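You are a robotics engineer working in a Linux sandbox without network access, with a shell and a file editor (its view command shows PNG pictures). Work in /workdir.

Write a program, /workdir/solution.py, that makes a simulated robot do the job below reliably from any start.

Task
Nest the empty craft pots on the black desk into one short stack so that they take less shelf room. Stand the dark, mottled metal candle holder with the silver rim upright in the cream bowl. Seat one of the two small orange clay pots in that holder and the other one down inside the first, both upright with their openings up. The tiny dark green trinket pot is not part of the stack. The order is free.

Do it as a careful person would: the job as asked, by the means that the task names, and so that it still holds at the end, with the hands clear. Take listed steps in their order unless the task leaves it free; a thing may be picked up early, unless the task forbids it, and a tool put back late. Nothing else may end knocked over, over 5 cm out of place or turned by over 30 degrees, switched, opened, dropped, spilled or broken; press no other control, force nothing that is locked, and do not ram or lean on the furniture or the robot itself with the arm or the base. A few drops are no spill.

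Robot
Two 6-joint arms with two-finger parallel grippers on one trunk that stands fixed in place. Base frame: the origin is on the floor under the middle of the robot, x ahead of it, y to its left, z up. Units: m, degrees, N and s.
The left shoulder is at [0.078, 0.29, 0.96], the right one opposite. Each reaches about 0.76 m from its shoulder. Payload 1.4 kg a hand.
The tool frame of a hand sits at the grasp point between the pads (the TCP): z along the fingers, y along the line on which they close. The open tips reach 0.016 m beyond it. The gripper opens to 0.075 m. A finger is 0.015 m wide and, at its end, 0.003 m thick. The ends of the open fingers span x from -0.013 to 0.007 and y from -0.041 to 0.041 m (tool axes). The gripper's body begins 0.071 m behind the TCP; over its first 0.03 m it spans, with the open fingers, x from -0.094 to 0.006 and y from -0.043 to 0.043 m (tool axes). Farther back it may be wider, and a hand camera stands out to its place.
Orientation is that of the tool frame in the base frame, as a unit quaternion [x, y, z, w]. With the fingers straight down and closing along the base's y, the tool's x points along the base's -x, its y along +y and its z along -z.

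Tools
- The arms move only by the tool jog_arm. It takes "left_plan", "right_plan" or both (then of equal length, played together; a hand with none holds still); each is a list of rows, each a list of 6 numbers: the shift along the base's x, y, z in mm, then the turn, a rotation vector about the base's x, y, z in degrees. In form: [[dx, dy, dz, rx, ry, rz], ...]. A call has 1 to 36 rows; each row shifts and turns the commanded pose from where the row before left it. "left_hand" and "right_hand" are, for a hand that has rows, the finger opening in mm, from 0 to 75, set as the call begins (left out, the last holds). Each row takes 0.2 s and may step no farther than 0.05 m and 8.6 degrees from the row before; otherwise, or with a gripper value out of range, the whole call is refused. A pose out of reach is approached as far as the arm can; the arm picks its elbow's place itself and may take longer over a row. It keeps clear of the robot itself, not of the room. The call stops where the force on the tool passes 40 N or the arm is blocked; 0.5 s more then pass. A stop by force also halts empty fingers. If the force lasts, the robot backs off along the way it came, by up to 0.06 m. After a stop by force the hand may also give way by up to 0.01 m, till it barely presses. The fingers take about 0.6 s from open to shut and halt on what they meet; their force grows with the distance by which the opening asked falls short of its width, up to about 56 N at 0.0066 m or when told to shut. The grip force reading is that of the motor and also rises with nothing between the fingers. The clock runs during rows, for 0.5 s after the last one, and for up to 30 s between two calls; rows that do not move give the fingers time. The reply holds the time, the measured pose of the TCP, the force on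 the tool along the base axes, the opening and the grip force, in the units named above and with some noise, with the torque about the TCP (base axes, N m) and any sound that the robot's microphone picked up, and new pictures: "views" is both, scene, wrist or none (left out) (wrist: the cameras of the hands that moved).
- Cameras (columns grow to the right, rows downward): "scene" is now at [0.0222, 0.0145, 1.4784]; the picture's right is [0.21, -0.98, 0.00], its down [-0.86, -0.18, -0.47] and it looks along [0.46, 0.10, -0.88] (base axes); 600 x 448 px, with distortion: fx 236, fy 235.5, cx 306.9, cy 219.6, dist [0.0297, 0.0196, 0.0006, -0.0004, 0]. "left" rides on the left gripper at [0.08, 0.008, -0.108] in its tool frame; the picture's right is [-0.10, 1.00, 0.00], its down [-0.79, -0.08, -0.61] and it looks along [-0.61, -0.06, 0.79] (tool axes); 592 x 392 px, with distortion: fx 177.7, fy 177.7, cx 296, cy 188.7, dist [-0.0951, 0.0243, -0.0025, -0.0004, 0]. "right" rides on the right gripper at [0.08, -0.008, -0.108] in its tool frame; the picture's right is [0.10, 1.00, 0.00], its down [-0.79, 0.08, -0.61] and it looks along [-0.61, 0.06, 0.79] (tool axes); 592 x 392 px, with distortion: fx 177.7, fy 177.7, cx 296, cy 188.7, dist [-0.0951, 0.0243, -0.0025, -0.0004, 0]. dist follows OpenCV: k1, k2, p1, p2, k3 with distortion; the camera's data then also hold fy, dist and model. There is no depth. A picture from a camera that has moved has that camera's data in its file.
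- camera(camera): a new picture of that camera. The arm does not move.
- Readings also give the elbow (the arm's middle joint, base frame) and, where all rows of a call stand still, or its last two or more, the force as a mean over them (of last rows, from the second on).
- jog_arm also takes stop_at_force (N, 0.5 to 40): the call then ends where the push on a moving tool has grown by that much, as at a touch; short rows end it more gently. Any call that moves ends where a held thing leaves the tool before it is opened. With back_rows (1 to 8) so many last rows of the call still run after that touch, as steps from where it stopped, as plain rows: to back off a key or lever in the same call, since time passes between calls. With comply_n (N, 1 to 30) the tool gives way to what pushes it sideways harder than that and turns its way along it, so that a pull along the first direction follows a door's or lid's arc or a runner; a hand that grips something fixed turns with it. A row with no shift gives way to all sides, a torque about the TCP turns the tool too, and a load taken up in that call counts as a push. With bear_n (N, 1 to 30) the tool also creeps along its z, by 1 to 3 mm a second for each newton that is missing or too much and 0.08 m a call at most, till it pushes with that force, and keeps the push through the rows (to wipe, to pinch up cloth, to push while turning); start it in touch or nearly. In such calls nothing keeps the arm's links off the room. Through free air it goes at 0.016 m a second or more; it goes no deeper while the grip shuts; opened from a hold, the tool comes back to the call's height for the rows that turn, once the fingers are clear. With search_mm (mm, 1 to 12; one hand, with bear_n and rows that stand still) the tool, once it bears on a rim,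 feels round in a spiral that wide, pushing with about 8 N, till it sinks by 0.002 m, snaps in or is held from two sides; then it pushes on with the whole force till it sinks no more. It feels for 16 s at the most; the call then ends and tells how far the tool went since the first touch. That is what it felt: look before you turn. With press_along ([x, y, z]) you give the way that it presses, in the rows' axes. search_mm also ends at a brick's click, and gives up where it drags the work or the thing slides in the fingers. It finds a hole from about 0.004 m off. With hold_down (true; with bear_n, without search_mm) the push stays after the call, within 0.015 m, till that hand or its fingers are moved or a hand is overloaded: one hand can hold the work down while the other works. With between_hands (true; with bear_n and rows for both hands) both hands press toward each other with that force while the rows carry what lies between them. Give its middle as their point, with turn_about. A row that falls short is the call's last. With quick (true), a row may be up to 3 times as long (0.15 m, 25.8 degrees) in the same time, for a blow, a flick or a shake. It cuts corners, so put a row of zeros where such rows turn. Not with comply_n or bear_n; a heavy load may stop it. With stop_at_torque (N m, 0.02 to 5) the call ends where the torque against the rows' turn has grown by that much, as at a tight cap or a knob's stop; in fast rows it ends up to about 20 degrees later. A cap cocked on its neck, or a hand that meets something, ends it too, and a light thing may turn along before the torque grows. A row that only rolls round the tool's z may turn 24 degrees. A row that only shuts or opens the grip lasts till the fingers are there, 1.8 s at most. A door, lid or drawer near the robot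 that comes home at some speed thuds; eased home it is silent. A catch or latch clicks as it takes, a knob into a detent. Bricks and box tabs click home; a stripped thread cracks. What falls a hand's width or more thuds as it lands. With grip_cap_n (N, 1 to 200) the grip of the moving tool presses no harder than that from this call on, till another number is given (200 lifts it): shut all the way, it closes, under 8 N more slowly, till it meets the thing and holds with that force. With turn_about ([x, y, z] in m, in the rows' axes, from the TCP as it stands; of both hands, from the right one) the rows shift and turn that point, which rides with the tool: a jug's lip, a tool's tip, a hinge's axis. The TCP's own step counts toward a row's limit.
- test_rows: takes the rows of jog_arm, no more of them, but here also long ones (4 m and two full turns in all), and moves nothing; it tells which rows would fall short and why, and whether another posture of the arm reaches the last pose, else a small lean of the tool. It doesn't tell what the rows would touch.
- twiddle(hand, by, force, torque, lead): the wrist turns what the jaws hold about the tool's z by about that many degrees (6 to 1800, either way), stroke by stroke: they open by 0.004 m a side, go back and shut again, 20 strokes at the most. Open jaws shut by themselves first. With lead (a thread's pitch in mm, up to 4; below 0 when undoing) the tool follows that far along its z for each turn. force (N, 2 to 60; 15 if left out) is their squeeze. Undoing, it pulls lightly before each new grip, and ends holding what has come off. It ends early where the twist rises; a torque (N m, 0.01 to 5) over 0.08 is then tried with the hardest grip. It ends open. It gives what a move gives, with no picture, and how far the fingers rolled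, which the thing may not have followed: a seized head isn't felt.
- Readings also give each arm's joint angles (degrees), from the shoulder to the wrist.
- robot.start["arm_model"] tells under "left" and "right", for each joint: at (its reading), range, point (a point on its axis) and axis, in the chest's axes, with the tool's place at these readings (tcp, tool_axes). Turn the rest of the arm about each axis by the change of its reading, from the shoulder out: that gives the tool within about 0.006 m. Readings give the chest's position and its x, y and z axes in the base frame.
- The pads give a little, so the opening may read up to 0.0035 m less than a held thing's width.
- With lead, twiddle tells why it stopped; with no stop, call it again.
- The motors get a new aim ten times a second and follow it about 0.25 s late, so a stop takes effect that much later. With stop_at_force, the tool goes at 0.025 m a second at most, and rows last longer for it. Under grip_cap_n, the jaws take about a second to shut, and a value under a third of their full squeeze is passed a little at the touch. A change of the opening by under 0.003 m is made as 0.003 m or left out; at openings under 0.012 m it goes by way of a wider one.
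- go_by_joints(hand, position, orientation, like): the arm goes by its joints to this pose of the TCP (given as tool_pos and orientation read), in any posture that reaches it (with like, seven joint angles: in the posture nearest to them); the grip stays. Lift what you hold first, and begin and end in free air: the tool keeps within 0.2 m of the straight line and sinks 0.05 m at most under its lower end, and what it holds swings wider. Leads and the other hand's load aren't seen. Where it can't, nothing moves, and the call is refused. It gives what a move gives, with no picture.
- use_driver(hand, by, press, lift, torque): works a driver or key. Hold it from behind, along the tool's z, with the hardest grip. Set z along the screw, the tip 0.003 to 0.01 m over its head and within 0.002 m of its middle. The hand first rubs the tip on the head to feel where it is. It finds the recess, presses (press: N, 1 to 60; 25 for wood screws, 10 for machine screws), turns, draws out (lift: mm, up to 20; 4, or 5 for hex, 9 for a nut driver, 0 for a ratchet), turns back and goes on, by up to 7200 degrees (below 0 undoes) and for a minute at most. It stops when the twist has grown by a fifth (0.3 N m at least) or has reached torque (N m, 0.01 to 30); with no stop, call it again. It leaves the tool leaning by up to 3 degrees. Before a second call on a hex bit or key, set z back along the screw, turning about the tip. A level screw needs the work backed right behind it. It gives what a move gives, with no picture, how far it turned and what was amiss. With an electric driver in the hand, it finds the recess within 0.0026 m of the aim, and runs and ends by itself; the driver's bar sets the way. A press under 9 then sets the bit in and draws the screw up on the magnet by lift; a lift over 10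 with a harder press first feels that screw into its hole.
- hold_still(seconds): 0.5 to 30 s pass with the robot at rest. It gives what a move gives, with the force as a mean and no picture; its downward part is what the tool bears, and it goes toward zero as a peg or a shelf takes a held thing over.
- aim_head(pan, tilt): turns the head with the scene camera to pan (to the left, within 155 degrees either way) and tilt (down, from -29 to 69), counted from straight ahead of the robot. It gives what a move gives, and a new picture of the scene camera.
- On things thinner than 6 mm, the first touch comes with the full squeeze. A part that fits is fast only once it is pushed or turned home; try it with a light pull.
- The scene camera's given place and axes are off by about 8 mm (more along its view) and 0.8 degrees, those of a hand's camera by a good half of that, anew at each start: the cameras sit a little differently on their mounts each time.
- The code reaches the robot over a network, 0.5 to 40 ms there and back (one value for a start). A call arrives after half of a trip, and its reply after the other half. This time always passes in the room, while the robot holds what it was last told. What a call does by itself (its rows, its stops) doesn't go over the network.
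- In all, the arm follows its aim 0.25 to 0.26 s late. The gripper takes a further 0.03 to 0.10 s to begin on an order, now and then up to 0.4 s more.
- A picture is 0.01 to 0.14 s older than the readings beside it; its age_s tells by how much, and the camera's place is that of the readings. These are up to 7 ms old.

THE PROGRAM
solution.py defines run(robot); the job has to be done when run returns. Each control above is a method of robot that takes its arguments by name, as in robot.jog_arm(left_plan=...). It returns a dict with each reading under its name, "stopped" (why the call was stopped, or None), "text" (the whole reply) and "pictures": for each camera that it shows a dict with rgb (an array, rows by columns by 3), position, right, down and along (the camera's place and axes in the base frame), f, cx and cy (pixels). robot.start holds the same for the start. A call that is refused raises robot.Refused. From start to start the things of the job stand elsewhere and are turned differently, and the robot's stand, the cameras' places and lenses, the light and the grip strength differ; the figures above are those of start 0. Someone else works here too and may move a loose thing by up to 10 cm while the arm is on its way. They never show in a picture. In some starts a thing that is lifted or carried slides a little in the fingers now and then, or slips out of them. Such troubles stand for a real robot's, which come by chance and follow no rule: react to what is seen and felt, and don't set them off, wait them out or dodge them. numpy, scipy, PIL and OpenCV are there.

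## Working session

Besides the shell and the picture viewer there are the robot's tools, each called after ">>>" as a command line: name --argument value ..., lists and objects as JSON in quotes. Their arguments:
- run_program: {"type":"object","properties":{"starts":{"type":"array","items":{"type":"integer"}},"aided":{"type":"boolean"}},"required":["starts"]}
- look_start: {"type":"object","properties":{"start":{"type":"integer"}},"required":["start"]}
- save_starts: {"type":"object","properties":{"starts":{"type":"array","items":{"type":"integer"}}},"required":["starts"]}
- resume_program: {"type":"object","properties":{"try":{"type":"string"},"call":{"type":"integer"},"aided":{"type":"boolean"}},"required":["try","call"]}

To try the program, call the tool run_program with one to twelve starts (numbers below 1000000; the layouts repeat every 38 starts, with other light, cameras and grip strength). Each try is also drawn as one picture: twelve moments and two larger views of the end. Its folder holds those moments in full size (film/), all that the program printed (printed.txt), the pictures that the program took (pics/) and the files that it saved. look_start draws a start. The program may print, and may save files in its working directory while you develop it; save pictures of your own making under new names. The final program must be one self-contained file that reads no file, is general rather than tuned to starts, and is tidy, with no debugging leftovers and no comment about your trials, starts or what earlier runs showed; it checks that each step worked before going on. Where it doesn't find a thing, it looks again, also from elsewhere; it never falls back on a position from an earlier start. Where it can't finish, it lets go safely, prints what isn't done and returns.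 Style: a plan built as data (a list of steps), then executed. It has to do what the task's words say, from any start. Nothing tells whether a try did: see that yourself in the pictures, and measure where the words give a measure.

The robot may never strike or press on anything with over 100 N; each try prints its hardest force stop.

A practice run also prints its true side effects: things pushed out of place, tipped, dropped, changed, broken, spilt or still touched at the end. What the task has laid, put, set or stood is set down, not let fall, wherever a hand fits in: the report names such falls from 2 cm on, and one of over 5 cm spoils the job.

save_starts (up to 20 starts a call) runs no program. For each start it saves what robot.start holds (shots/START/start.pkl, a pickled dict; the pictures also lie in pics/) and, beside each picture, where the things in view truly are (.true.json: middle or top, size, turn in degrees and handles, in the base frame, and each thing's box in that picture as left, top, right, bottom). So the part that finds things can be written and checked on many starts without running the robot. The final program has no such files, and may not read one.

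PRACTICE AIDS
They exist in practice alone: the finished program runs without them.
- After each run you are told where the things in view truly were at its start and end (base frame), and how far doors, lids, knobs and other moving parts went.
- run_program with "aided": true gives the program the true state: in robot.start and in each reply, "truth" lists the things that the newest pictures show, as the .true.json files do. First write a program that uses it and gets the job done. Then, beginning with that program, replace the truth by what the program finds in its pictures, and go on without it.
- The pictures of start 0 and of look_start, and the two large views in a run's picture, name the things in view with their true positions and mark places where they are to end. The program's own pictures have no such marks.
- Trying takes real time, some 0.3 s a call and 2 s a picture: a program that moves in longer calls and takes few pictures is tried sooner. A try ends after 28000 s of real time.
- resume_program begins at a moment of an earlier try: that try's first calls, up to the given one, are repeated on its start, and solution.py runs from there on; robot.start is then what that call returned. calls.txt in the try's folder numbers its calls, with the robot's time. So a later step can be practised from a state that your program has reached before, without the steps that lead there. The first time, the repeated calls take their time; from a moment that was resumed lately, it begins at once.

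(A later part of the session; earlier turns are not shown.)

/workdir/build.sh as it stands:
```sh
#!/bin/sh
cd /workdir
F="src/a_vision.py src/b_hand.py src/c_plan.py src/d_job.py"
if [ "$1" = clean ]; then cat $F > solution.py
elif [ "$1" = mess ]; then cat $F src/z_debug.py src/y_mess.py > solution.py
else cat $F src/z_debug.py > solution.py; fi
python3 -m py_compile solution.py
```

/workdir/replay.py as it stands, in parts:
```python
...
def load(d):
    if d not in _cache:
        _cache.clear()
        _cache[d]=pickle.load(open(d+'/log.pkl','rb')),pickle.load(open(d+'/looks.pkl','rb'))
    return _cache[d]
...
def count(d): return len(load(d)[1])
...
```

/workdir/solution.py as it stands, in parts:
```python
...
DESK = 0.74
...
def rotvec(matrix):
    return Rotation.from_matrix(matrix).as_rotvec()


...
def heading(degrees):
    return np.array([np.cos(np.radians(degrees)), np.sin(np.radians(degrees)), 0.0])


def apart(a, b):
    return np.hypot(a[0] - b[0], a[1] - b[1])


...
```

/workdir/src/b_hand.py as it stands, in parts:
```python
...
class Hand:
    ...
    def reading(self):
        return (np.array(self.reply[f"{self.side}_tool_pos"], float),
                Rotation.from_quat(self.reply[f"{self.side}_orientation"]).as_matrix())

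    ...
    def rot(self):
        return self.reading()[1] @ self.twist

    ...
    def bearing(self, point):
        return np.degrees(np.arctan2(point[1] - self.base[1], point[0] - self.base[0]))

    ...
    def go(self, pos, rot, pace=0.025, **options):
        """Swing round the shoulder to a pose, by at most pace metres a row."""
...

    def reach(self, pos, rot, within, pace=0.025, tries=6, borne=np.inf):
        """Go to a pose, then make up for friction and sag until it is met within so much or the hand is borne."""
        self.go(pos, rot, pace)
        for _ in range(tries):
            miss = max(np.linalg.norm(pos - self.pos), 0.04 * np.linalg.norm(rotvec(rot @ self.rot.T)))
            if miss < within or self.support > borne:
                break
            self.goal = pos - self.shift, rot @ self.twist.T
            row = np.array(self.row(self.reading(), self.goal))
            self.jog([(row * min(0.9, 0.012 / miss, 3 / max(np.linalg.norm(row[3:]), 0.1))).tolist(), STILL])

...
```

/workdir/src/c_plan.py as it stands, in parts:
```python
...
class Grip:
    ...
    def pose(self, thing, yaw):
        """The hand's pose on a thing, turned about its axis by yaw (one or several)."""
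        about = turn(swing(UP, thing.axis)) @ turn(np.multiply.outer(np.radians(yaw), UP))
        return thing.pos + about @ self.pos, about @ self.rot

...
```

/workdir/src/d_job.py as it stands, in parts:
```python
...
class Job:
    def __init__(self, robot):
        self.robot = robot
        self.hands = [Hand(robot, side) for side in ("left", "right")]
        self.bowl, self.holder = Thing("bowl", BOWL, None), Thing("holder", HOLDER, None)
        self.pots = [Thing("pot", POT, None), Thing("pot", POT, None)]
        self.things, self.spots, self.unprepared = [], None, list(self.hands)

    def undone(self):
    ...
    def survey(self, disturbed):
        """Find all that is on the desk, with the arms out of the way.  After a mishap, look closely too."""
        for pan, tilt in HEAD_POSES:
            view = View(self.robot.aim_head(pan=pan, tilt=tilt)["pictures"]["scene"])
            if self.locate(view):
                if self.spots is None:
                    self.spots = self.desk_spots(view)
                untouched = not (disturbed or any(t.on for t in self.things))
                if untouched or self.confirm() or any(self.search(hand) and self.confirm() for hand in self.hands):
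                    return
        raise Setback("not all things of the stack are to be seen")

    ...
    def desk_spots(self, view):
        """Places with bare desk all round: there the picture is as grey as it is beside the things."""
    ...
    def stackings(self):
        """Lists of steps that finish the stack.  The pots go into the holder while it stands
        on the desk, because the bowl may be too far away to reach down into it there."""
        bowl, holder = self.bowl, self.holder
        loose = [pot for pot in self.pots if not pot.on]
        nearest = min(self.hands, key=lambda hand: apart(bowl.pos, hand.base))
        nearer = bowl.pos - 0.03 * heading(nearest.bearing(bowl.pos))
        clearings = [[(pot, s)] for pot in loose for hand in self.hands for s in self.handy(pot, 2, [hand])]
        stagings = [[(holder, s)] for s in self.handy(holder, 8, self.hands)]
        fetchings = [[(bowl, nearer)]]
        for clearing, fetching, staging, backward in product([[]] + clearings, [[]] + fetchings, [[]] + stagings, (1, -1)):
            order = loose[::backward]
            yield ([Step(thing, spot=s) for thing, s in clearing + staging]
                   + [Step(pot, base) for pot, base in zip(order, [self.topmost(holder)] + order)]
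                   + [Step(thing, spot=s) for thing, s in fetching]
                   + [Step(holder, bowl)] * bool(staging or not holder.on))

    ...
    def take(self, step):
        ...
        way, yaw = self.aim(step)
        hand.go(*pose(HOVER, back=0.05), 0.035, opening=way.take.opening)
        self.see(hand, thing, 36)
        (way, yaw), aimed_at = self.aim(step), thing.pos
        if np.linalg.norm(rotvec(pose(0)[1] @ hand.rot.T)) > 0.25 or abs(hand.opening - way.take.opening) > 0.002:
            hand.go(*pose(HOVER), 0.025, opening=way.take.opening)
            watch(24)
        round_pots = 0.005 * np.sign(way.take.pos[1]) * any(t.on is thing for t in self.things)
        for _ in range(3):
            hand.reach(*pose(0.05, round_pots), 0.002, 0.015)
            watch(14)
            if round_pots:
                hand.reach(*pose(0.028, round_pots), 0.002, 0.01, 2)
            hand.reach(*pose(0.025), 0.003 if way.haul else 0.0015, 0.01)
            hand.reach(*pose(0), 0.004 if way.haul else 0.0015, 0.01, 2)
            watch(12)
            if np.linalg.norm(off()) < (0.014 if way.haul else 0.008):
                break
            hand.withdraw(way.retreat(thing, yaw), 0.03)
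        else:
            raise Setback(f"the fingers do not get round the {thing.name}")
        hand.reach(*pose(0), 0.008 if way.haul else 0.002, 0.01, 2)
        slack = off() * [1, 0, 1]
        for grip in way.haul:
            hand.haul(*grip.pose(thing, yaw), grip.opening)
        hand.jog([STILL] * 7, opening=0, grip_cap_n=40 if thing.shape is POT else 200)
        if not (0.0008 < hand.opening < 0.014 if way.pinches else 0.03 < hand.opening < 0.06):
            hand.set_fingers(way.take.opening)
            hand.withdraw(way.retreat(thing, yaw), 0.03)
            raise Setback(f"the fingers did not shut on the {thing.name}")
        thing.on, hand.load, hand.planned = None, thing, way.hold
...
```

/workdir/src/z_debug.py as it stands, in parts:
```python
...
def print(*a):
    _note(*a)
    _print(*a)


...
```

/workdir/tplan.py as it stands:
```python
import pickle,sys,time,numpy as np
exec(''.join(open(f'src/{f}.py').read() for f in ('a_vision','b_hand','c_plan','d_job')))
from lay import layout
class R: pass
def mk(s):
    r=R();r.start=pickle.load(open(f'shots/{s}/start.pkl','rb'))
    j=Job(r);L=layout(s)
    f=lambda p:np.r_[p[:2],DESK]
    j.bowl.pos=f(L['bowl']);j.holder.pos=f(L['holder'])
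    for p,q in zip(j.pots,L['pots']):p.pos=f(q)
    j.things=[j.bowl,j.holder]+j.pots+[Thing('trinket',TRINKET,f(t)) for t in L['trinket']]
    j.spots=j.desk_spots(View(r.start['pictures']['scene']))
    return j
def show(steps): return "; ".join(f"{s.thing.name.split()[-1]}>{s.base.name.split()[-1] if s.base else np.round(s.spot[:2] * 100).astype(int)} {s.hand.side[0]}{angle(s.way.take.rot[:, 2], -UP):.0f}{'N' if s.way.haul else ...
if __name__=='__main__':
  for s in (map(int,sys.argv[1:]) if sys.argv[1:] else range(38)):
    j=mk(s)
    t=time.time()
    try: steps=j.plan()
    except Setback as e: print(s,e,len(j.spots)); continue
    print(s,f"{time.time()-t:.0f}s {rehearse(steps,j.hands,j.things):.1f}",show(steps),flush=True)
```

>>> resume_program --try "016_start73" --call 178 --aided true

```text
start 73: the program ran to its end; ended at 470 s after 120 calls; force stops 0; side effects: bead bowl was pushed out of place; picture: runs/017_start73/film.png
truly, at the start (base frame, m): votive holder middle [0.656, -0.152, 0.771], turned 53.0 degrees; sorting bowl middle [0.71, 0.034, 0.762], turned 124.0 degrees; small clay pot middle [0.535, 0.085, 0.763], turned 136.0 degrees; small clay pot middle [0.628, 0.185, 0.763], turned 162.0 degrees
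truly, at the end (base frame, m): votive holder middle [0.717, -0.018, 0.78], turned 73.0 degrees; sorting bowl middle [0.718, -0.019, 0.762], turned 123.0 degrees; small clay pot middle [0.723, -0.021, 0.776], turned 115.0 degrees; small clay pot middle [0.724, -0.022, 0.802], turned 159.0 degrees
plan 3s: bowl>[73 -2] r47N; holder>bowl r62
Done: both pots are nested in the holder, and the holder stands in the bowl.
end tilts [('holder', 3), ('g bowl', 0), ('ay pot', 3), ('ay pot', 3)]
```

>>> run_program --starts '[86,124,117]' --aided true

```text
start 86: the program ran to its end; ended at 314 s after 204 calls; force stops 0; side effects: none; picture: runs/018_start86/film.png
truly, at the start (base frame, m): votive holder middle [0.767, -0.022, 0.771], turned 58.0 degrees; sorting bowl middle [0.753, 0.193, 0.762], turned 138.0 degrees; small clay pot middle [0.636, 0.021, 0.763], turned 133.0 degrees; small clay pot middle [0.617, 0.223, 0.763], turned -125.0 degrees
truly, at the end (base frame, m): votive holder middle [0.754, 0.195, 0.78], turned 116.0 degrees; sorting bowl middle [0.753, 0.193, 0.762], turned 138.0 degrees; small clay pot middle [0.752, 0.183, 0.801], turned 168.0 degrees; small clay pot middle [0.753, 0.186, 0.775], turned -114.0 degrees; trinket pot lid middle [0.617, 0.405, 0.781], turned -45.0 degrees; trinket pot middle [0.617, 0.405, 0.757], turned -45.0 degrees
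plan 16s: holder>[38  2] r57N; pot>holder l27; pot>pot l47; holder>bowl l62
Setback: the holder is not seen in its place
plan 1s: 
Done: both pots are nested in the holder, and the holder stands in the bowl.
end tilts [('holder', 7), ('g bowl', 0), ('ay pot', 7), ('ay pot', 7)]

start 124: the program ran to its end; ended at 386 s after 232 calls; force stops 0; side effects: none; picture: runs/018_start124/film.png
truly, at the start (base frame, m): votive holder middle [0.767, -0.022, 0.771], turned 58.0 degrees; sorting bowl middle [0.753, 0.193, 0.762], turned 138.0 degrees; small clay pot middle [0.636, 0.021, 0.763], turned 133.0 degrees; small clay pot middle [0.617, 0.223, 0.763], turned -125.0 degrees
truly, at the end (base frame, m): votive holder middle [0.754, 0.193, 0.78], turned 131.0 degrees; sorting bowl middle [0.754, 0.193, 0.762], turned 139.0 degrees; small clay pot middle [0.758, 0.185, 0.776], turned -148.0 degrees; small clay pot middle [0.758, 0.185, 0.804], turned -118.0 degrees; trinket pot lid middle [0.617, 0.405, 0.781], turned -45.0 degrees
plan 17s: pot>[38 24] r52; holder>[38  2] r57N; pot>holder l12; pot>pot l32; holder>bowl l62
Setback: the pot is not where it was
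tumble0 6s pot q1.07 tilt 0 yaw 0 [627. 207. 764.] truth ([0.617, 0.223, 0.763], 0)
tumble1 5s pot q1.05 tilt 0 yaw 0 [372. 177. 764.] truth ([0.358, 0.19, 0.763], 0)
plan 3s: pot>holder l12; pot>pot l32; holder>bowl l62
Done: both pots are nested in the holder, and the holder stands in the bowl.
end tilts [('holder', 1), ('g bowl', 0), ('ay pot', 1), ('ay pot', 1)]

start 117: the program ran to its end; ended at 558 s after 287 calls; force stops 0; side effects: none; picture: runs/018_start117/film.png
truly, at the start (base frame, m): votive holder middle [0.82, -0.186, 0.771], turned -154.0 degrees; sorting bowl middle [0.684, 0.0, 0.762], turned 141.0 degrees; small clay pot middle [0.605, -0.155, 0.763], turned -22.0 degrees; small clay pot middle [0.637, 0.137, 0.763], turned -99.0 degrees
truly, at the end (base frame, m): votive holder middle [0.685, 0.0, 0.78], turned -112.0 degrees; sorting bowl middle [0.684, 0.0, 0.762], turned 141.0 degrees; small clay pot middle [0.683, -0.007, 0.776], turned -12.0 degrees; small clay pot middle [0.682, -0.008, 0.802], turned -135.0 degrees
plan 16s: pot>[46  0] r32; holder>[38 10] r62N; pot>holder l17; pot>pot l37; holder>bowl r62
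Setback: the pot is not where it was
tumble0 6s pot q1.07 tilt 0 yaw 0 [637. 146. 764.] truth ([0.637, 0.137, 0.763], 0)
tumble1 7s pot q1.06 tilt 0 yaw 0 [590. -67. 764.] truth ([0.588, -0.076, 0.763], 0)
plan 16s: pot>[46  0] r37; holder>[38 10] r62N; pot>holder r17; pot>pot l42; holder>bowl r62
Setback: the fingers did not shut on the holder
tumble2 6s pot q1.03 tilt 0 yaw 0 [633. 145. 764.] truth ([0.637, 0.137, 0.763], 0)
tumble3 7s pot q1.08 tilt 0 yaw 0 [456.   2. 764.] truth ([0.457, -0.009, 0.763], 0)
plan 16s: holder>[38 10] r62N; pot>holder r17; pot>pot l42; holder>bowl r57
Done: both pots are nested in the holder, and the holder stands in the bowl.
end tilts [('holder', 2), ('g bowl', 0), ('ay pot', 2), ('ay pot', 4)]
```

```bash
cd /workdir && export OMP_NUM_THREADS=1 OPENBLAS_NUM_THREADS=1; cat > t35.py <<'E'
import pickle,glob,sys,numpy as np
from scipy.spatial.transform import Rotation as R
np.set_printoptions(precision=0,suppress=True,linewidth=220)
for d in sorted(sum((glob.glob(f'runs/{p}_*') for p in sys.argv[1:]),[])):
    start,log=pickle.load(open(d+'/log.pkl','rb'));looks=pickle.load(open(d+'/looks.pkl','rb'))
    for i,(n,k,r) in enumerate(log):
        side='left' if 'left_plan' in k else 'right'
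        if k.get(side+'_hand')==13.0 and len(k[side+'_plan'])==4:
            P=lambda j:np.array(log[j][2][side+'_tool_pos'])*1000
            lk=[l for l in looks if l['call']<=i][-1];j0=lk['call']
            b=np.array([78,290 if side=='left' else -290,0]);u=(P(j0)-b)*[1,1,0];rad=np.linalg.norm(u);u/=rad
            f=lambda v:f"({v@u:.0f},{v[2]:.0f})"
            cmd=lambda j:np.array(log[j][1][side+'_plan']).sum(0)[:3]
            tilt=lambda j:np.degrees(np.arccos(-R.from_quat(log[j][2][side+'_orientation']).as_matrix()[2,2]))
            name=lk['things'][lk['target']][0]
            def tr(j):
                T=[t for t in log[j][2].get('truth',[]) if t['name']==('votive holder' if name=='holder' else 'sorting bowl')]
                return T and T[0]
            out=[];j=j0-3
            while True:
                kk=log[j][1];o=kk.get(side+'_hand');t=tr(j)
                out.append((f"o{o:.0f}" if o is not None else 'L' if kk.get('views') else f(cmd(j)))+'>'+f(P(j)-P(j0))+(f"[{t['tilt']}]" if t and t['tilt'] else ''))
                if o==0: break
                j+=1
            nxt=[l for l in looks if l['call']>i]
            h=nxt[1]['held'] if len(nxt)>1 and nxt[1]['load'] is not None else None
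            s=''
            if h is not None:
                H,Rr=(0.062,0.04) if name=='holder' else (0.043,0.063)
                top=h[0]+H*h[1];side_=np.cross(h[1],[1,0,0]);side_/=np.linalg.norm(side_);rim=min((top+Rr*side_,top-Rr*side_),key=lambda p:abs(p[1]))
                s=f"depth {(0.016-rim[2])*1000:.0f}"
            print(d[5:],name,f"r{rad:.0f} t{tilt(j0):.0f} z{P(j0)[2]+nxt[0]['shift'][2]*1000:.0f}",' '.join(out),f"o{log[j][2][side+'_opening']*1000:.1f}",s)
E
python3 t35.py 017 018; grep -E -B4 -A1 "did not shut" runs/018_start117/notes.txt | cut -c1-170
```

```text
017_start73 bowl r669 t47 z776 (-2,-3)>(-15,21) (-2,-2)>(-16,20) (18,-17)>(-0,-0) L>(0,0) (1,0)>(2,-1) o16>(3,1) (-10,-2)>(-5,-7)[14] o13>(-6,-8)[17] (-2,-3)>(-9,-13)[24] o0>(-9,-13)[28] o5.6 depth 20
018_start117 holder r710 t58 z779 (22,-12)>(1,0) (0,5)>(0,-0) (1,6)>(0,-0) L>(0,0) (3,2)>(3,7) o34>(5,12) (0,-4)>(5,12) (-30,-6)>(-25,6)[23] (0,-3)>(-23,10) o13>(-17,21)[7] (0,-12)>(-15,20)[4] (-7,-8)>(-16,20)[5] (0,-12)>(-14,19)[2] o0>(-25,-11) o0.0 
018_start117 holder r710 t60 z781 (22,-12)>(7,14) (-5,-9)>(-1,-3) (2,6)>(0,0) L>(0,0) (1,1)>(-0,0) o34>(3,8) (-30,-6)>(-22,4)[23] (0,-4)>(-23,4)[23] o13>(-21,9)[31] (0,-9)>(-21,8)[32] (-7,-8)>(-28,-5)[52] o0>(-30,-11)[64] o2.2 depth 9
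018_start124 holder r699 t54 z783 (21,-14)>(6,17) (-5,-11)>(-0,-1) (1,4)>(0,0) L>(0,0) (1,1)>(0,1) o31>(6,10) (0,-6)>(7,10) (-31,-4)>(-20,3)[27] o13>(-26,-6)[53] (-7,-6)>(-39,-24)[82] o0>(-30,-10)[63] o5.9 depth 16
018_start86 holder r700 t59 z785 (-3,-24)>(-17,20) (-4,-6)>(-21,13) (22,-12)>(0,-0) L>(0,0) (-2,1)>(-3,-4) o34>(1,4) (-30,-6)>(-27,-1)[25] o13>(-28,-4)[43] (-7,-8)>(-41,-22)[73] o0>(-38,-17)[63] o3.1 depth 23
L17 c77 r z=0.889 o=59.4 miss=[  0  -4 -12] sh=[-3  7 12] tw=[ 1.7 -1.7 -0.8] | holder q1.00 [ 828 -175    0] 0d e[ 8 11  0] 0d n1
L18 c79 r z=0.891 o=59.4 miss=[ -3  -3 -18] sh=[-3 11 11] tw=[-2.5 -1.1 -0.1] | holder q0.87 [ 828 -180    0] 0d e[8 6 0] 0d n1
L19 c82 r z=0.822 o=59.4 miss=[-1  0  0] sh=[-4 11  9] tw=[-3.  -1.3 -0.3] | holder q0.95 [ 829 -180    0] 0d e[9 6 0] 0d n1
L20 c87 r z=0.779 o=59.4 miss=[1 0 6] sh=[-4 10  7] tw=[-3.2 -1.3 -0.4] | holder q0.98 [ 831 -178    0] 0d e[9 8 0] 0d n1
Setback: the fingers did not shut on the holder
L21 c107 r z=0.894 o=20.3 miss=[  0   3 -12] sh=[0 9 9] tw=[-0.8 -2.3 -1.3] | holder q0.97 [ 833 -167    0] 0d e[13 15  0] 0d n2
```

```bash
cd /workdir && python3 - <<'E'
def sub(f,a,b):
    s=open(f).read(); assert s.count(a)==1,(f,a,s.count(a)); open(f,'w').write(s.replace(a,b))
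H,P,J='src/b_hand.py','src/c_plan.py','src/d_job.py'
sub(H,'''    def reach(self, pos, rot, within, pace=0.025, tries=6, borne=np.inf):
        """Go to a pose, then make up for friction and sag until it is met within so much or the hand is borne."""
        self.go(pos, rot, pace)
        for _ in range(tries):
            miss = max(np.linalg.norm(pos - self.pos), 0.04 * np.linalg.norm(rotvec(rot @ self.rot.T)))
            if miss < within or self.support > borne:
                break
            self.goal = pos - self.shift, rot @ self.twist.T
            row = np.array(self.row(self.reading(), self.goal))
''','''    def reach(self, pos, rot, within, pace=0.025, tries=6, borne=np.inf, heavy=False):
        """Go to a pose, then make up for friction and sag until it is met within so much or the hand is borne.
        A heavy hand is left to sag: once its joints are drawn upward, the least push lifts it."""
        self.go(pos, rot, pace)
        for _ in range(tries):
            self.goal = pos - self.shift, rot @ self.twist.T
            row = np.array(self.row(self.reading(), self.goal))
            if heavy:
                row[2] = min(row[2], 0)
            miss = max(np.linalg.norm(row[:3]) / 1000, 0.04 * np.radians(np.linalg.norm(row[3:])))
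            if miss < within or self.support > borne:
                break
''')
sub(J,'''            hand.reach(*pose(0.025), 0.003 if way.haul else 0.0015, 0.01)
            hand.reach(*pose(0), 0.004 if way.haul else 0.0015, 0.01, 2)
''','''            hand.reach(*pose(0.025), close, 0.01, heavy=bool(way.haul))
            hand.reach(*pose(0), close, 0.01, 2, heavy=bool(way.haul))
''')
sub(J,'''        hand.reach(*pose(0), 0.008 if way.haul else 0.002, 0.01, 2)
''','''        hand.reach(*pose(0), close + 0.0005, 0.01, 2, heavy=bool(way.haul))
''')
sub(J,'''(0.014 if way.haul else 0.008):''','''close + (0.011 if way.haul else 0.0065):''')
sub(J,'''        for _ in range(3):
            hand.reach(*pose(0.05, round_pots)''','''        close = 0.003 if way.haul else 0.0015
        for _ in range(3):
            hand.reach(*pose(0.05, round_pots)''')
sub(J,'''close + (0.011 if way.haul else 0.0065):''','''5 * close:''')
sub(J,'''        nearest = min(self.hands, key=lambda hand: apart(bowl.pos, hand.base))
        nearer = bowl.pos - 0.03 * heading(nearest.bearing(bowl.pos))
''','''        nearest = min(self.hands, key=lambda hand: apart(self.home, hand.base))
        nearer = self.home - np.clip(apart(self.home, nearest.base) - 0.68, 0, 0.03) * heading(nearest.bearing(self.home))
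''')
sub(J,'''                    self.spots = self.desk_spots(view)
''','''                    self.spots, self.home = self.desk_spots(view), self.bowl.pos
''')
sub(J,'''        self.things, self.spots, self.unprepared = [], None, list(self.hands)
''','''        self.things, self.unprepared = [], list(self.hands)
        self.spots = self.home = None
''')
sub(J,'''        on the desk, because the bowl may be too far away to reach down into it there."""''','''        on the desk, because the bowl may be too far away to reach down into it there.
        A bowl that is out of reach is fetched to within a little of where it first stood."""''')
E
sed -i 's/    j.spots=j.desk_spots/    j.home=j.bowl.pos;j.spots=j.desk_spots/' tplan.py; ./build.sh; cat >> solution.py <<'E'

_stackings = Job.stackings
def _st(self):
    self.home = np.array([0.715, 0.030, DESK])
    return _stackings(self)
Job.stackings = _st
E
```

```text
(no output)
```

>>> resume_program --try "016_start73" --call 178 --aided true

```text
start 73: the program ran to its end; ended at 466 s after 117 calls; force stops 0; side effects: none; picture: runs/019_start73/film.png
truly, at the start (base frame, m): votive holder middle [0.656, -0.152, 0.771], turned 53.0 degrees; sorting bowl middle [0.71, 0.034, 0.762], turned 124.0 degrees; small clay pot middle [0.535, 0.085, 0.763], turned 136.0 degrees; small clay pot middle [0.628, 0.185, 0.763], turned 162.0 degrees
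truly, at the end (base frame, m): votive holder middle [0.674, 0.039, 0.78], turned 75.0 degrees; sorting bowl middle [0.673, 0.038, 0.762], turned 129.0 degrees; small clay pot middle [0.678, 0.037, 0.776], turned 114.0 degrees; small clay pot middle [0.678, 0.036, 0.802], turned 158.0 degrees
plan 3s: bowl>[69  4] r47N; holder>bowl r62
Done: both pots are nested in the holder, and the holder stands in the bowl.
end tilts [('holder', 2), ('g bowl', 0), ('ay pot', 2), ('ay pot', 3)]
```

```bash
cd /workdir && sed -i 's/nearest.base) - 0.68, 0, 0.03)/nearest.base) - 0.69, 0, 0.03)/' src/d_job.py && ./build.sh && rm -rf runs/00[1-9]_* runs/01[01]_* 2>/dev/null
```

```text
(no output)
```

>>> run_program --starts '[155,162,163,164,170,171,147,149,156,160,193,117]' --aided true

```text
start 155: the program ran to its end; ended at 452 s after 298 calls; force stops 0; side effects: none; picture: runs/020_start155/film.png
truly, at the start (base frame, m): votive holder middle [0.82, -0.186, 0.771], turned -154.0 degrees; sorting bowl middle [0.684, -0.001, 0.762], turned 141.0 degrees; small clay pot middle [0.605, -0.156, 0.763], turned -22.0 degrees; small clay pot middle [0.637, 0.136, 0.763], turned -99.0 degrees; trinket pot lid middle [0.629, 0.262, 0.781], turned -45.0 degrees; trinket pot middle [0.629, 0.262, 0.757], turned -45.0 degrees
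truly, at the end (base frame, m): votive holder middle [0.685, -0.001, 0.78], turned -145.0 degrees; sorting bowl middle [0.684, -0.001, 0.762], turned 141.0 degrees; small clay pot middle [0.686, 0.002, 0.776], turned -38.0 degrees; small clay pot middle [0.684, 0.002, 0.802], turned -140.0 degrees
plan 21s: pot>[40  6] r32; holder>[48 -2] r57N; pot>holder r17; pot>pot l37; holder>bowl r57
Setback: the pot is not where it was
tumble0 5s pot q1.06 tilt 0 yaw 0 [639. 128. 764.] truth ([0.637, 0.136, 0.763], 0)
tumble1 5s pot q1.09 tilt 0 yaw 0 [467. 111. 764.] truth ([0.466, 0.114, 0.763], 0)
plan 3s: pot>holder l22; pot>pot l42; holder>bowl r57
Done: both pots are nested in the holder, and the holder stands in the bowl.
end tilts [('holder', 4), ('g bowl', 0), ('ay pot', 4), ('ay pot', 4)]

start 162: the program ran to its end; ended at 350 s after 216 calls; force stops 0; side effects: none; picture: runs/020_start162/film.png
truly, at the start (base frame, m): votive holder middle [0.767, -0.022, 0.771], turned 58.0 degrees; sorting bowl middle [0.753, 0.193, 0.762], turned 138.0 degrees; small clay pot middle [0.636, 0.021, 0.763], turned 133.0 degrees; small clay pot middle [0.617, 0.223, 0.763], turned -125.0 degrees
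truly, at the end (base frame, m): votive holder middle [0.756, 0.195, 0.78], turned 113.0 degrees; sorting bowl middle [0.755, 0.194, 0.762], turned 136.0 degrees; small clay pot middle [0.759, 0.19, 0.802], turned 167.0 degrees; small clay pot middle [0.76, 0.19, 0.776], turned -115.0 degrees; trinket pot lid middle [0.617, 0.405, 0.781], turned -45.0 degrees; trinket pot middle [0.617, 0.405, 0.757], turned -45.0 degrees
plan 17s: holder>[38  2] r57N; pot>holder l27; pot>pot l47; holder>bowl l57
Setback: the pot is not where it was
tumble0 5s pot q1.10 tilt 0 yaw 0 [545. 234. 764.] truth ([0.546, 0.232, 0.763], 0)
tumble1 5s pot q1.10 tilt 0 yaw 0 [633.  22. 764.] truth ([0.636, 0.021, 0.763], 0)
plan 4s: pot>holder l17; pot>pot l47; holder>bowl l62
Done: both pots are nested in the holder, and the holder stands in the bowl.
end tilts [('holder', 3), ('g bowl', 0), ('ay pot', 3), ('ay pot', 3)]

start 163: the program ran to its end; ended at 289 s after 193 calls; force stops 0; side effects: none; picture: runs/020_start163/film.png
truly, at the start (base frame, m): votive holder middle [0.724, -0.008, 0.771], turned 158.0 degrees; sorting bowl middle [0.551, 0.195, 0.762], turned 127.0 degrees; small clay pot middle [0.54, -0.017, 0.763], turned 15.0 degrees; small clay pot middle [0.401, 0.345, 0.763], turned 114.0 degrees; trinket pot lid middle [0.474, 0.488, 0.781], turned -45.0 degrees; trinket pot middle [0.474, 0.488, 0.757], turned -45.0 degrees
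truly, at the end (base frame, m): votive holder middle [0.549, 0.196, 0.78], turned -169.0 degrees; sorting bowl middle [0.551, 0.195, 0.762], turned 127.0 degrees; small clay pot middle [0.55, 0.186, 0.802], turned 53.0 degrees; small clay pot middle [0.549, 0.188, 0.775], turned 124.0 degrees; trinket pot lid middle [0.474, 0.488, 0.781], turned -45.0 degrees; trinket pot middle [0.474, 0.488, 0.757], turned -45.0 degrees
plan 16s: holder>[46  8] l57N; pot>holder l12; pot>pot r32; holder>bowl l22
Done: both pots are nested in the holder, and the holder stands in the bowl.
end tilts [('holder', 5), ('g bowl', 0), ('ay pot', 5), ('ay pot', 5)]

start 164: the program ran to its end; ended at 739 s after 455 calls; force stops 0; side effects: none; picture: runs/020_start164/film.png
truly, at the start (base frame, m): votive holder middle [0.803, -0.16, 0.771], turned -71.0 degrees; sorting bowl middle [0.706, 0.074, 0.762], turned 103.0 degrees; small clay pot middle [0.66, -0.126, 0.763], turned 97.0 degrees; small clay pot middle [0.598, -0.011, 0.763], turned -139.0 degrees; trinket pot lid middle [0.613, 0.207, 0.781], turned -45.0 degrees; trinket pot middle [0.613, 0.207, 0.757], turned -45.0 degrees
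truly, at the end (base frame, m): votive holder middle [0.707, 0.076, 0.78], turned 23.0 degrees; sorting bowl middle [0.706, 0.074, 0.762], turned 103.0 degrees; small clay pot middle [0.71, 0.072, 0.776], turned 163.0 degrees; small clay pot middle [0.709, 0.07, 0.804], turned -106.0 degrees
plan 21s: pot>[38 24] r42; holder>[38  0] r57N; pot>holder l12; pot>pot r42; holder>bowl l57
  !! call 78 t=141.6 ['right hand out of reach, approached as far as the arm can: row 1 (row 1: the arm is stretched; short by 0.008 m and 2.0 degrees)', 'stopped in row 2 (right hand): the arm was blocked; the commanded pose is now the measured one']
Setback: stopped in row 2 (right hand): the arm was blocked; the commanded pose is now the measured one
tumble0 5s pot q1.07 tilt 0 yaw 0 [376. 247. 764.] truth ([0.382, 0.246, 0.763], 0)
tumble1 6s pot q1.09 tilt 0 yaw 0 [597.  -0. 764.] truth ([0.598, -0.011, 0.763], 0)
plan 11s: holder>[38  0] r62N; pot>holder l12; pot>pot l42; holder>bowl l57
Setback: the holder does not go down
Setback: the holder does not go down
Setback: the holder does not go down
tumble2 7s pot q1.10 tilt 0 yaw 0 [599.  -9. 764.] truth ([0.598, -0.011, 0.763], 0)
tumble3 6s pot q1.08 tilt 0 yaw 0 [374. 252. 764.] truth ([0.382, 0.246, 0.763], 0)
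plan 5s: pot>holder l12; pot>pot r42; holder>bowl l57
Setback: the pot is not where it was
tumble4 5s pot q1.09 tilt 0 yaw 0 [598.  -8. 764.] truth ([0.598, -0.011, 0.763], 0)
tumble5 6s pot q1.08 tilt 0 yaw 0 [359. 313. 764.] truth ([0.36, 0.308, 0.763], 0)
plan 5s: pot>holder l12; pot>pot l42; holder>bowl l52
Done: both pots are nested in the holder, and the holder stands in the bowl.
end tilts [('holder', 4), ('g bowl', 0), ('ay pot', 4), ('ay pot', 4)]

start 170: the program ran to its end; ended at 365 s after 211 calls; force stops 0; side effects: none; picture: runs/020_start170/film.png
truly, at the start (base frame, m): votive holder middle [0.78, -0.193, 0.771], turned -55.0 degrees; sorting bowl middle [0.676, 0.145, 0.762], turned 44.0 degrees; small clay pot middle [0.605, -0.068, 0.763], turned -28.0 degrees; small clay pot middle [0.527, 0.009, 0.763], turned 67.0 degrees; trinket pot lid middle [0.571, 0.25, 0.781], turned -45.0 degrees; trinket pot middle [0.571, 0.25, 0.757], turned -45.0 degrees
truly, at the end (base frame, m): votive holder middle [0.678, 0.144, 0.78], turned 16.0 degrees; sorting bowl middle [0.677, 0.144, 0.762], turned 44.0 degrees; small clay pot middle [0.681, 0.14, 0.803], turned 23.0 degrees; small clay pot middle [0.682, 0.14, 0.776], turned 131.0 degrees; trinket pot lid middle [0.571, 0.25, 0.781], turned -45.0 degrees
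plan 14s: holder>[40  2] r52N; pot>holder l27; pot>pot r37; holder>bowl l42
Setback: the pot is not where it was
tumble0 5s pot q1.06 tilt 0 yaw 0 [610. -42. 764.] truth ([0.605, -0.068, 0.763], 0)
tumble1 4s pot q1.10 tilt 0 yaw 0 [548. -68. 764.] truth ([0.536, -0.089, 0.763], 0)
plan 3s: pot>holder r22; pot>pot r37; holder>bowl l42
Done: both pots are nested in the holder, and the holder stands in the bowl.
end tilts [('holder', 4), ('g bowl', 0), ('ay pot', 4), ('ay pot', 4)]

start 171: the program ran to its end; ended at 378 s after 204 calls; force stops 0; side effects: none; picture: runs/020_start171/film.png
truly, at the start (base frame, m): votive holder middle [0.806, -0.137, 0.771], turned 166.0 degrees; sorting bowl middle [0.743, 0.19, 0.762], turned 172.0 degrees; small clay pot middle [0.582, -0.067, 0.763], turned 158.0 degrees; small clay pot middle [0.547, 0.057, 0.763], turned 115.0 degrees; trinket pot lid middle [0.569, 0.356, 0.781], turned -45.0 degrees; trinket pot middle [0.569, 0.356, 0.757], turned -45.0 degrees
truly, at the end (base frame, m): votive holder middle [0.744, 0.191, 0.78], turned -132.0 degrees; sorting bowl middle [0.742, 0.191, 0.762], turned 172.0 degrees; small clay pot middle [0.742, 0.202, 0.802], turned -150.0 degrees; small clay pot middle [0.744, 0.201, 0.776], turned 102.0 degrees; trinket pot lid middle [0.569, 0.356, 0.781], turned -45.0 degrees; trinket pot middle [0.569, 0.356, 0.757], turned -45.0 degrees; pebble middle [0.559, 0.815, 0.939], turned -105.0 degrees; pebble middle [0.56, 0.815, 0.922], turned -175.0 degrees; power strip cord middle [0.422, 0.867, 0.831]; pebble middle [0.56, 0.815, 0.906], turned 115.0 degrees
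plan 18s: holder>[38  0] r57N; pot>holder l27; pot>pot r32; holder>bowl l62
Setback: the holder has been moved
tumble0 5s pot q1.09 tilt 0 yaw 0 [550.  40. 764.] truth ([0.547, 0.057, 0.763], 0)
tumble1 5s pot q1.09 tilt 0 yaw 0 [586. -86. 764.] truth ([0.582, -0.067, 0.763], 0)
plan 14s: holder>[38  0] r62N; pot>holder l27; pot>pot r37; holder>bowl l62
Done: both pots are nested in the holder, and the holder stands in the bowl.
end tilts [('holder', 4), ('g bowl', 0), ('ay pot', 5), ('ay pot', 4), ('pebble', 0), ('pebble', 0), ('p cord', None), ('pebble', 0)]

start 147: the program ran to its end; ended at 391 s after 225 calls; force stops 0; side effects: none; picture: runs/020_start147/film.png
truly, at the start (base frame, m): votive holder middle [0.525, -0.183, 0.771], turned -71.0 degrees; sorting bowl middle [0.75, 0.047, 0.762], turned 115.0 degrees; small clay pot middle [0.453, -0.009, 0.763], turned -152.0 degrees; small clay pot middle [0.485, 0.197, 0.763], turned 105.0 degrees
truly, at the end (base frame, m): votive holder middle [0.723, 0.055, 0.78], turned -54.0 degrees; sorting bowl middle [0.724, 0.054, 0.762], turned 112.0 degrees; small clay pot middle [0.732, 0.053, 0.775], turned -141.0 degrees; small clay pot middle [0.732, 0.052, 0.802], turned 86.0 degrees
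plan 31s: pot>holder r17; pot>pot r52; bowl>[74  6] l47N; holder>bowl l62
Setback: the pot has been moved
tumble0 5s pot q1.10 tilt 0 yaw 0 [518. -19. 764.] truth ([0.502, -0.026, 0.763], 0)
tumble1 4s pot q1.10 tilt 0 yaw 0 [497. 208. 764.] truth ([0.485, 0.197, 0.763], 0)
plan 19s: pot>holder r17; pot>pot r47; bowl>[74  6] l47N; holder>bowl l62
Done: both pots are nested in the holder, and the holder stands in the bowl.
end tilts [('holder', 4), ('g bowl', 0), ('ay pot', 4), ('ay pot', 3)]

start 149: the program ran to its end; ended at 1257 s after 493 calls; force stops 0; side effects: tower pots tipped; picture: runs/020_start149/film.png
truly, at the start (base frame, m): votive holder middle [0.656, -0.152, 0.771], turned 53.0 degrees; sorting bowl middle [0.71, 0.034, 0.762], turned 124.0 degrees; small clay pot middle [0.535, 0.085, 0.763], turned 136.0 degrees; small clay pot middle [0.628, 0.185, 0.763], turned 162.0 degrees
truly, at the end (base frame, m): votive holder middle [0.578, -0.051, 0.771], turned 58.0 degrees; sorting bowl middle [0.71, 0.034, 0.762], turned 124.0 degrees; small clay pot middle [0.67, -0.575, 0.02], turned 148.0 degrees; small clay pot middle [0.628, 0.185, 0.763], turned 162.0 degrees
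plan 15s: holder>[56 -6] r37; pot>holder r32; pot>pot l42; holder>bowl l57
  !! call 88 t=140.0 ['heard: thud, thud, thud', 'stopped in row 9 (right hand): the held thing left the tool; the commanded pose is now the measured one']
Setback: stopped in row 9 (right hand): the held thing left the tool; the commanded pose is now the measured one
Setback: not all things of the stack are to be seen
Setback: not all things of the stack are to be seen
Setback: not all things of the stack are to be seen
Setback: not all things of the stack are to be seen
Setback: not all things of the stack are to be seen
Setback: not all things of the stack are to be seen
Setback: not all things of the stack are to be seen
Setback: not all things of the stack are to be seen
Setback: not all things of the stack are to be seen
Not done: the holder is not upright in the bowl; the second pot is not upright in the first
end tilts [('holder', 0), ('g bowl', 0), ('ay pot', 82), ('ay pot', 0)]

start 156: the program ran to its end; ended at 257 s after 167 calls; force stops 0; side effects: none; picture: runs/020_start156/film.png
truly, at the start (base frame, m): votive holder middle [0.728, -0.128, 0.771], turned -119.0 degrees; sorting bowl middle [0.755, 0.174, 0.762], turned 138.0 degrees; small clay pot middle [0.564, 0.061, 0.763], turned 118.0 degrees; small clay pot middle [0.441, 0.177, 0.763], turned -24.0 degrees; trinket pot lid middle [0.546, 0.404, 0.781], turned -45.0 degrees; trinket pot middle [0.546, 0.404, 0.757], turned -45.0 degrees
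truly, at the end (base frame, m): votive holder middle [0.756, 0.175, 0.78], turned -40.0 degrees; sorting bowl middle [0.755, 0.174, 0.762], turned 138.0 degrees; small clay pot middle [0.757, 0.169, 0.802], turned 141.0 degrees; small clay pot middle [0.758, 0.17, 0.776], turned 2.0 degrees; trinket pot lid middle [0.546, 0.404, 0.781], turned -45.0 degrees; trinket pot middle [0.546, 0.404, 0.757], turned -45.0 degrees
plan 17s: holder>[38  2] r62; pot>holder l12; pot>pot l32; holder>bowl l62
Done: both pots are nested in the holder, and the holder stands in the bowl.
end tilts [('holder', 2), ('g bowl', 0), ('ay pot', 2), ('ay pot', 2)]

start 160: the program ran to its end; ended at 319 s after 182 calls; force stops 0; side effects: none; picture: runs/020_start160/film.png
truly, at the start (base frame, m): votive holder middle [0.538, -0.09, 0.771], turned -142.0 degrees; sorting bowl middle [0.723, 0.02, 0.762], turned 133.0 degrees; small clay pot middle [0.399, 0.053, 0.763], turned -170.0 degrees; small clay pot middle [0.495, 0.251, 0.763], turned -23.0 degrees
truly, at the end (base frame, m): votive holder middle [0.723, 0.02, 0.78], turned -136.0 degrees; sorting bowl middle [0.723, 0.02, 0.762], turned 133.0 degrees; small clay pot middle [0.727, 0.024, 0.776], turned 170.0 degrees; small clay pot middle [0.727, 0.024, 0.802], turned -52.0 degrees
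plan 32s: pot>holder r17; pot>pot l47; holder>bowl l62
Setback: the pot is not where it was
tumble0 5s pot q1.10 tilt 0 yaw 0 [475. -23. 764.] truth ([0.459, -0.007, 0.763], 0)
tumble1 5s pot q1.10 tilt 0 yaw 0 [516. 239. 764.] truth ([0.495, 0.251, 0.763], 0)
plan 6s: pot>holder r17; pot>pot l42; holder>bowl l62
Done: both pots are nested in the holder, and the holder stands in the bowl.
end tilts [('holder', 0), ('g bowl', 0), ('ay pot', 0), ('ay pot', 0)]

start 193: the program ran to its end; ended at 500 s after 298 calls; force stops 0; side effects: none; picture: runs/020_start193/film.png
truly, at the start (base frame, m): votive holder middle [0.82, -0.186, 0.771], turned -154.0 degrees; sorting bowl middle [0.684, 0.0, 0.762], turned 141.0 degrees; small clay pot middle [0.605, -0.155, 0.763], turned -22.0 degrees; small clay pot middle [0.637, 0.137, 0.763], turned -99.0 degrees
truly, at the end (base frame, m): votive holder middle [0.685, 0.0, 0.78], turned -123.0 degrees; sorting bowl middle [0.684, 0.0, 0.762], turned 141.0 degrees; small clay pot middle [0.688, -0.005, 0.802], turned 10.0 degrees; small clay pot middle [0.688, -0.004, 0.776], turned -106.0 degrees
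plan 20s: pot>[48 -4] r32; holder>[42  6] r62N; pot>holder r17; pot>pot l42; holder>bowl l62
Setback: the pot is not where it was
tumble0 5s pot q1.06 tilt 0 yaw 0 [649. 138. 764.] truth ([0.637, 0.137, 0.763], 0)
tumble1 5s pot q1.10 tilt 0 yaw 0 [ 706. -138.  764.] truth ([0.687, -0.141, 0.763], 0)
plan 16s: pot>[48 -4] l42; holder>[42  6] r62N; pot>holder r12; pot>pot r52; holder>bowl r57
  !! call 231 t=394.9 ['stopped in row 9 (right hand): the held thing left the tool; the commanded pose is now the measured one']
Setback: stopped in row 9 (right hand): the held thing left the tool; the commanded pose is now the measured one
plan 2s: holder>bowl r62
Done: both pots are nested in the holder, and the holder stands in the bowl.
end tilts [('holder', 2), ('g bowl', 0), ('ay pot', 3), ('ay pot', 2)]

start 117: the program ran to its end; ended at 423 s after 239 calls; force stops 0; side effects: none; picture: runs/020_start117/film.png
truly, at the start (base frame, m): votive holder middle [0.82, -0.186, 0.771], turned -154.0 degrees; sorting bowl middle [0.684, 0.0, 0.762], turned 141.0 degrees; small clay pot middle [0.605, -0.155, 0.763], turned -22.0 degrees; small clay pot middle [0.637, 0.137, 0.763], turned -99.0 degrees
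truly, at the end (base frame, m): votive holder middle [0.686, -0.001, 0.78], turned -117.0 degrees; sorting bowl middle [0.685, -0.001, 0.762], turned 141.0 degrees; small clay pot middle [0.687, -0.008, 0.802], turned -18.0 degrees; small clay pot middle [0.688, -0.008, 0.776], turned -96.0 degrees
plan 20s: pot>[48 -4] r32; holder>[42  6] r62N; pot>holder r17; pot>pot l37; holder>bowl l57
Setback: the pot is not where it was
tumble0 6s pot q1.08 tilt 0 yaw 0 [635. 143. 764.] truth ([0.637, 0.137, 0.763], 0)
tumble1 5s pot q1.10 tilt 0 yaw 0 [ 686. -109.  764.] truth ([0.681, -0.117, 0.763], 0)
plan 14s: pot>[38 24] l42; holder>[42  6] r62N; pot>holder l12; pot>pot r57; holder>bowl r62
Done: both pots are nested in the holder, and the holder stands in the bowl.
end tilts [('holder', 3), ('g bowl', 0), ('ay pot', 3), ('ay pot', 3)]
```

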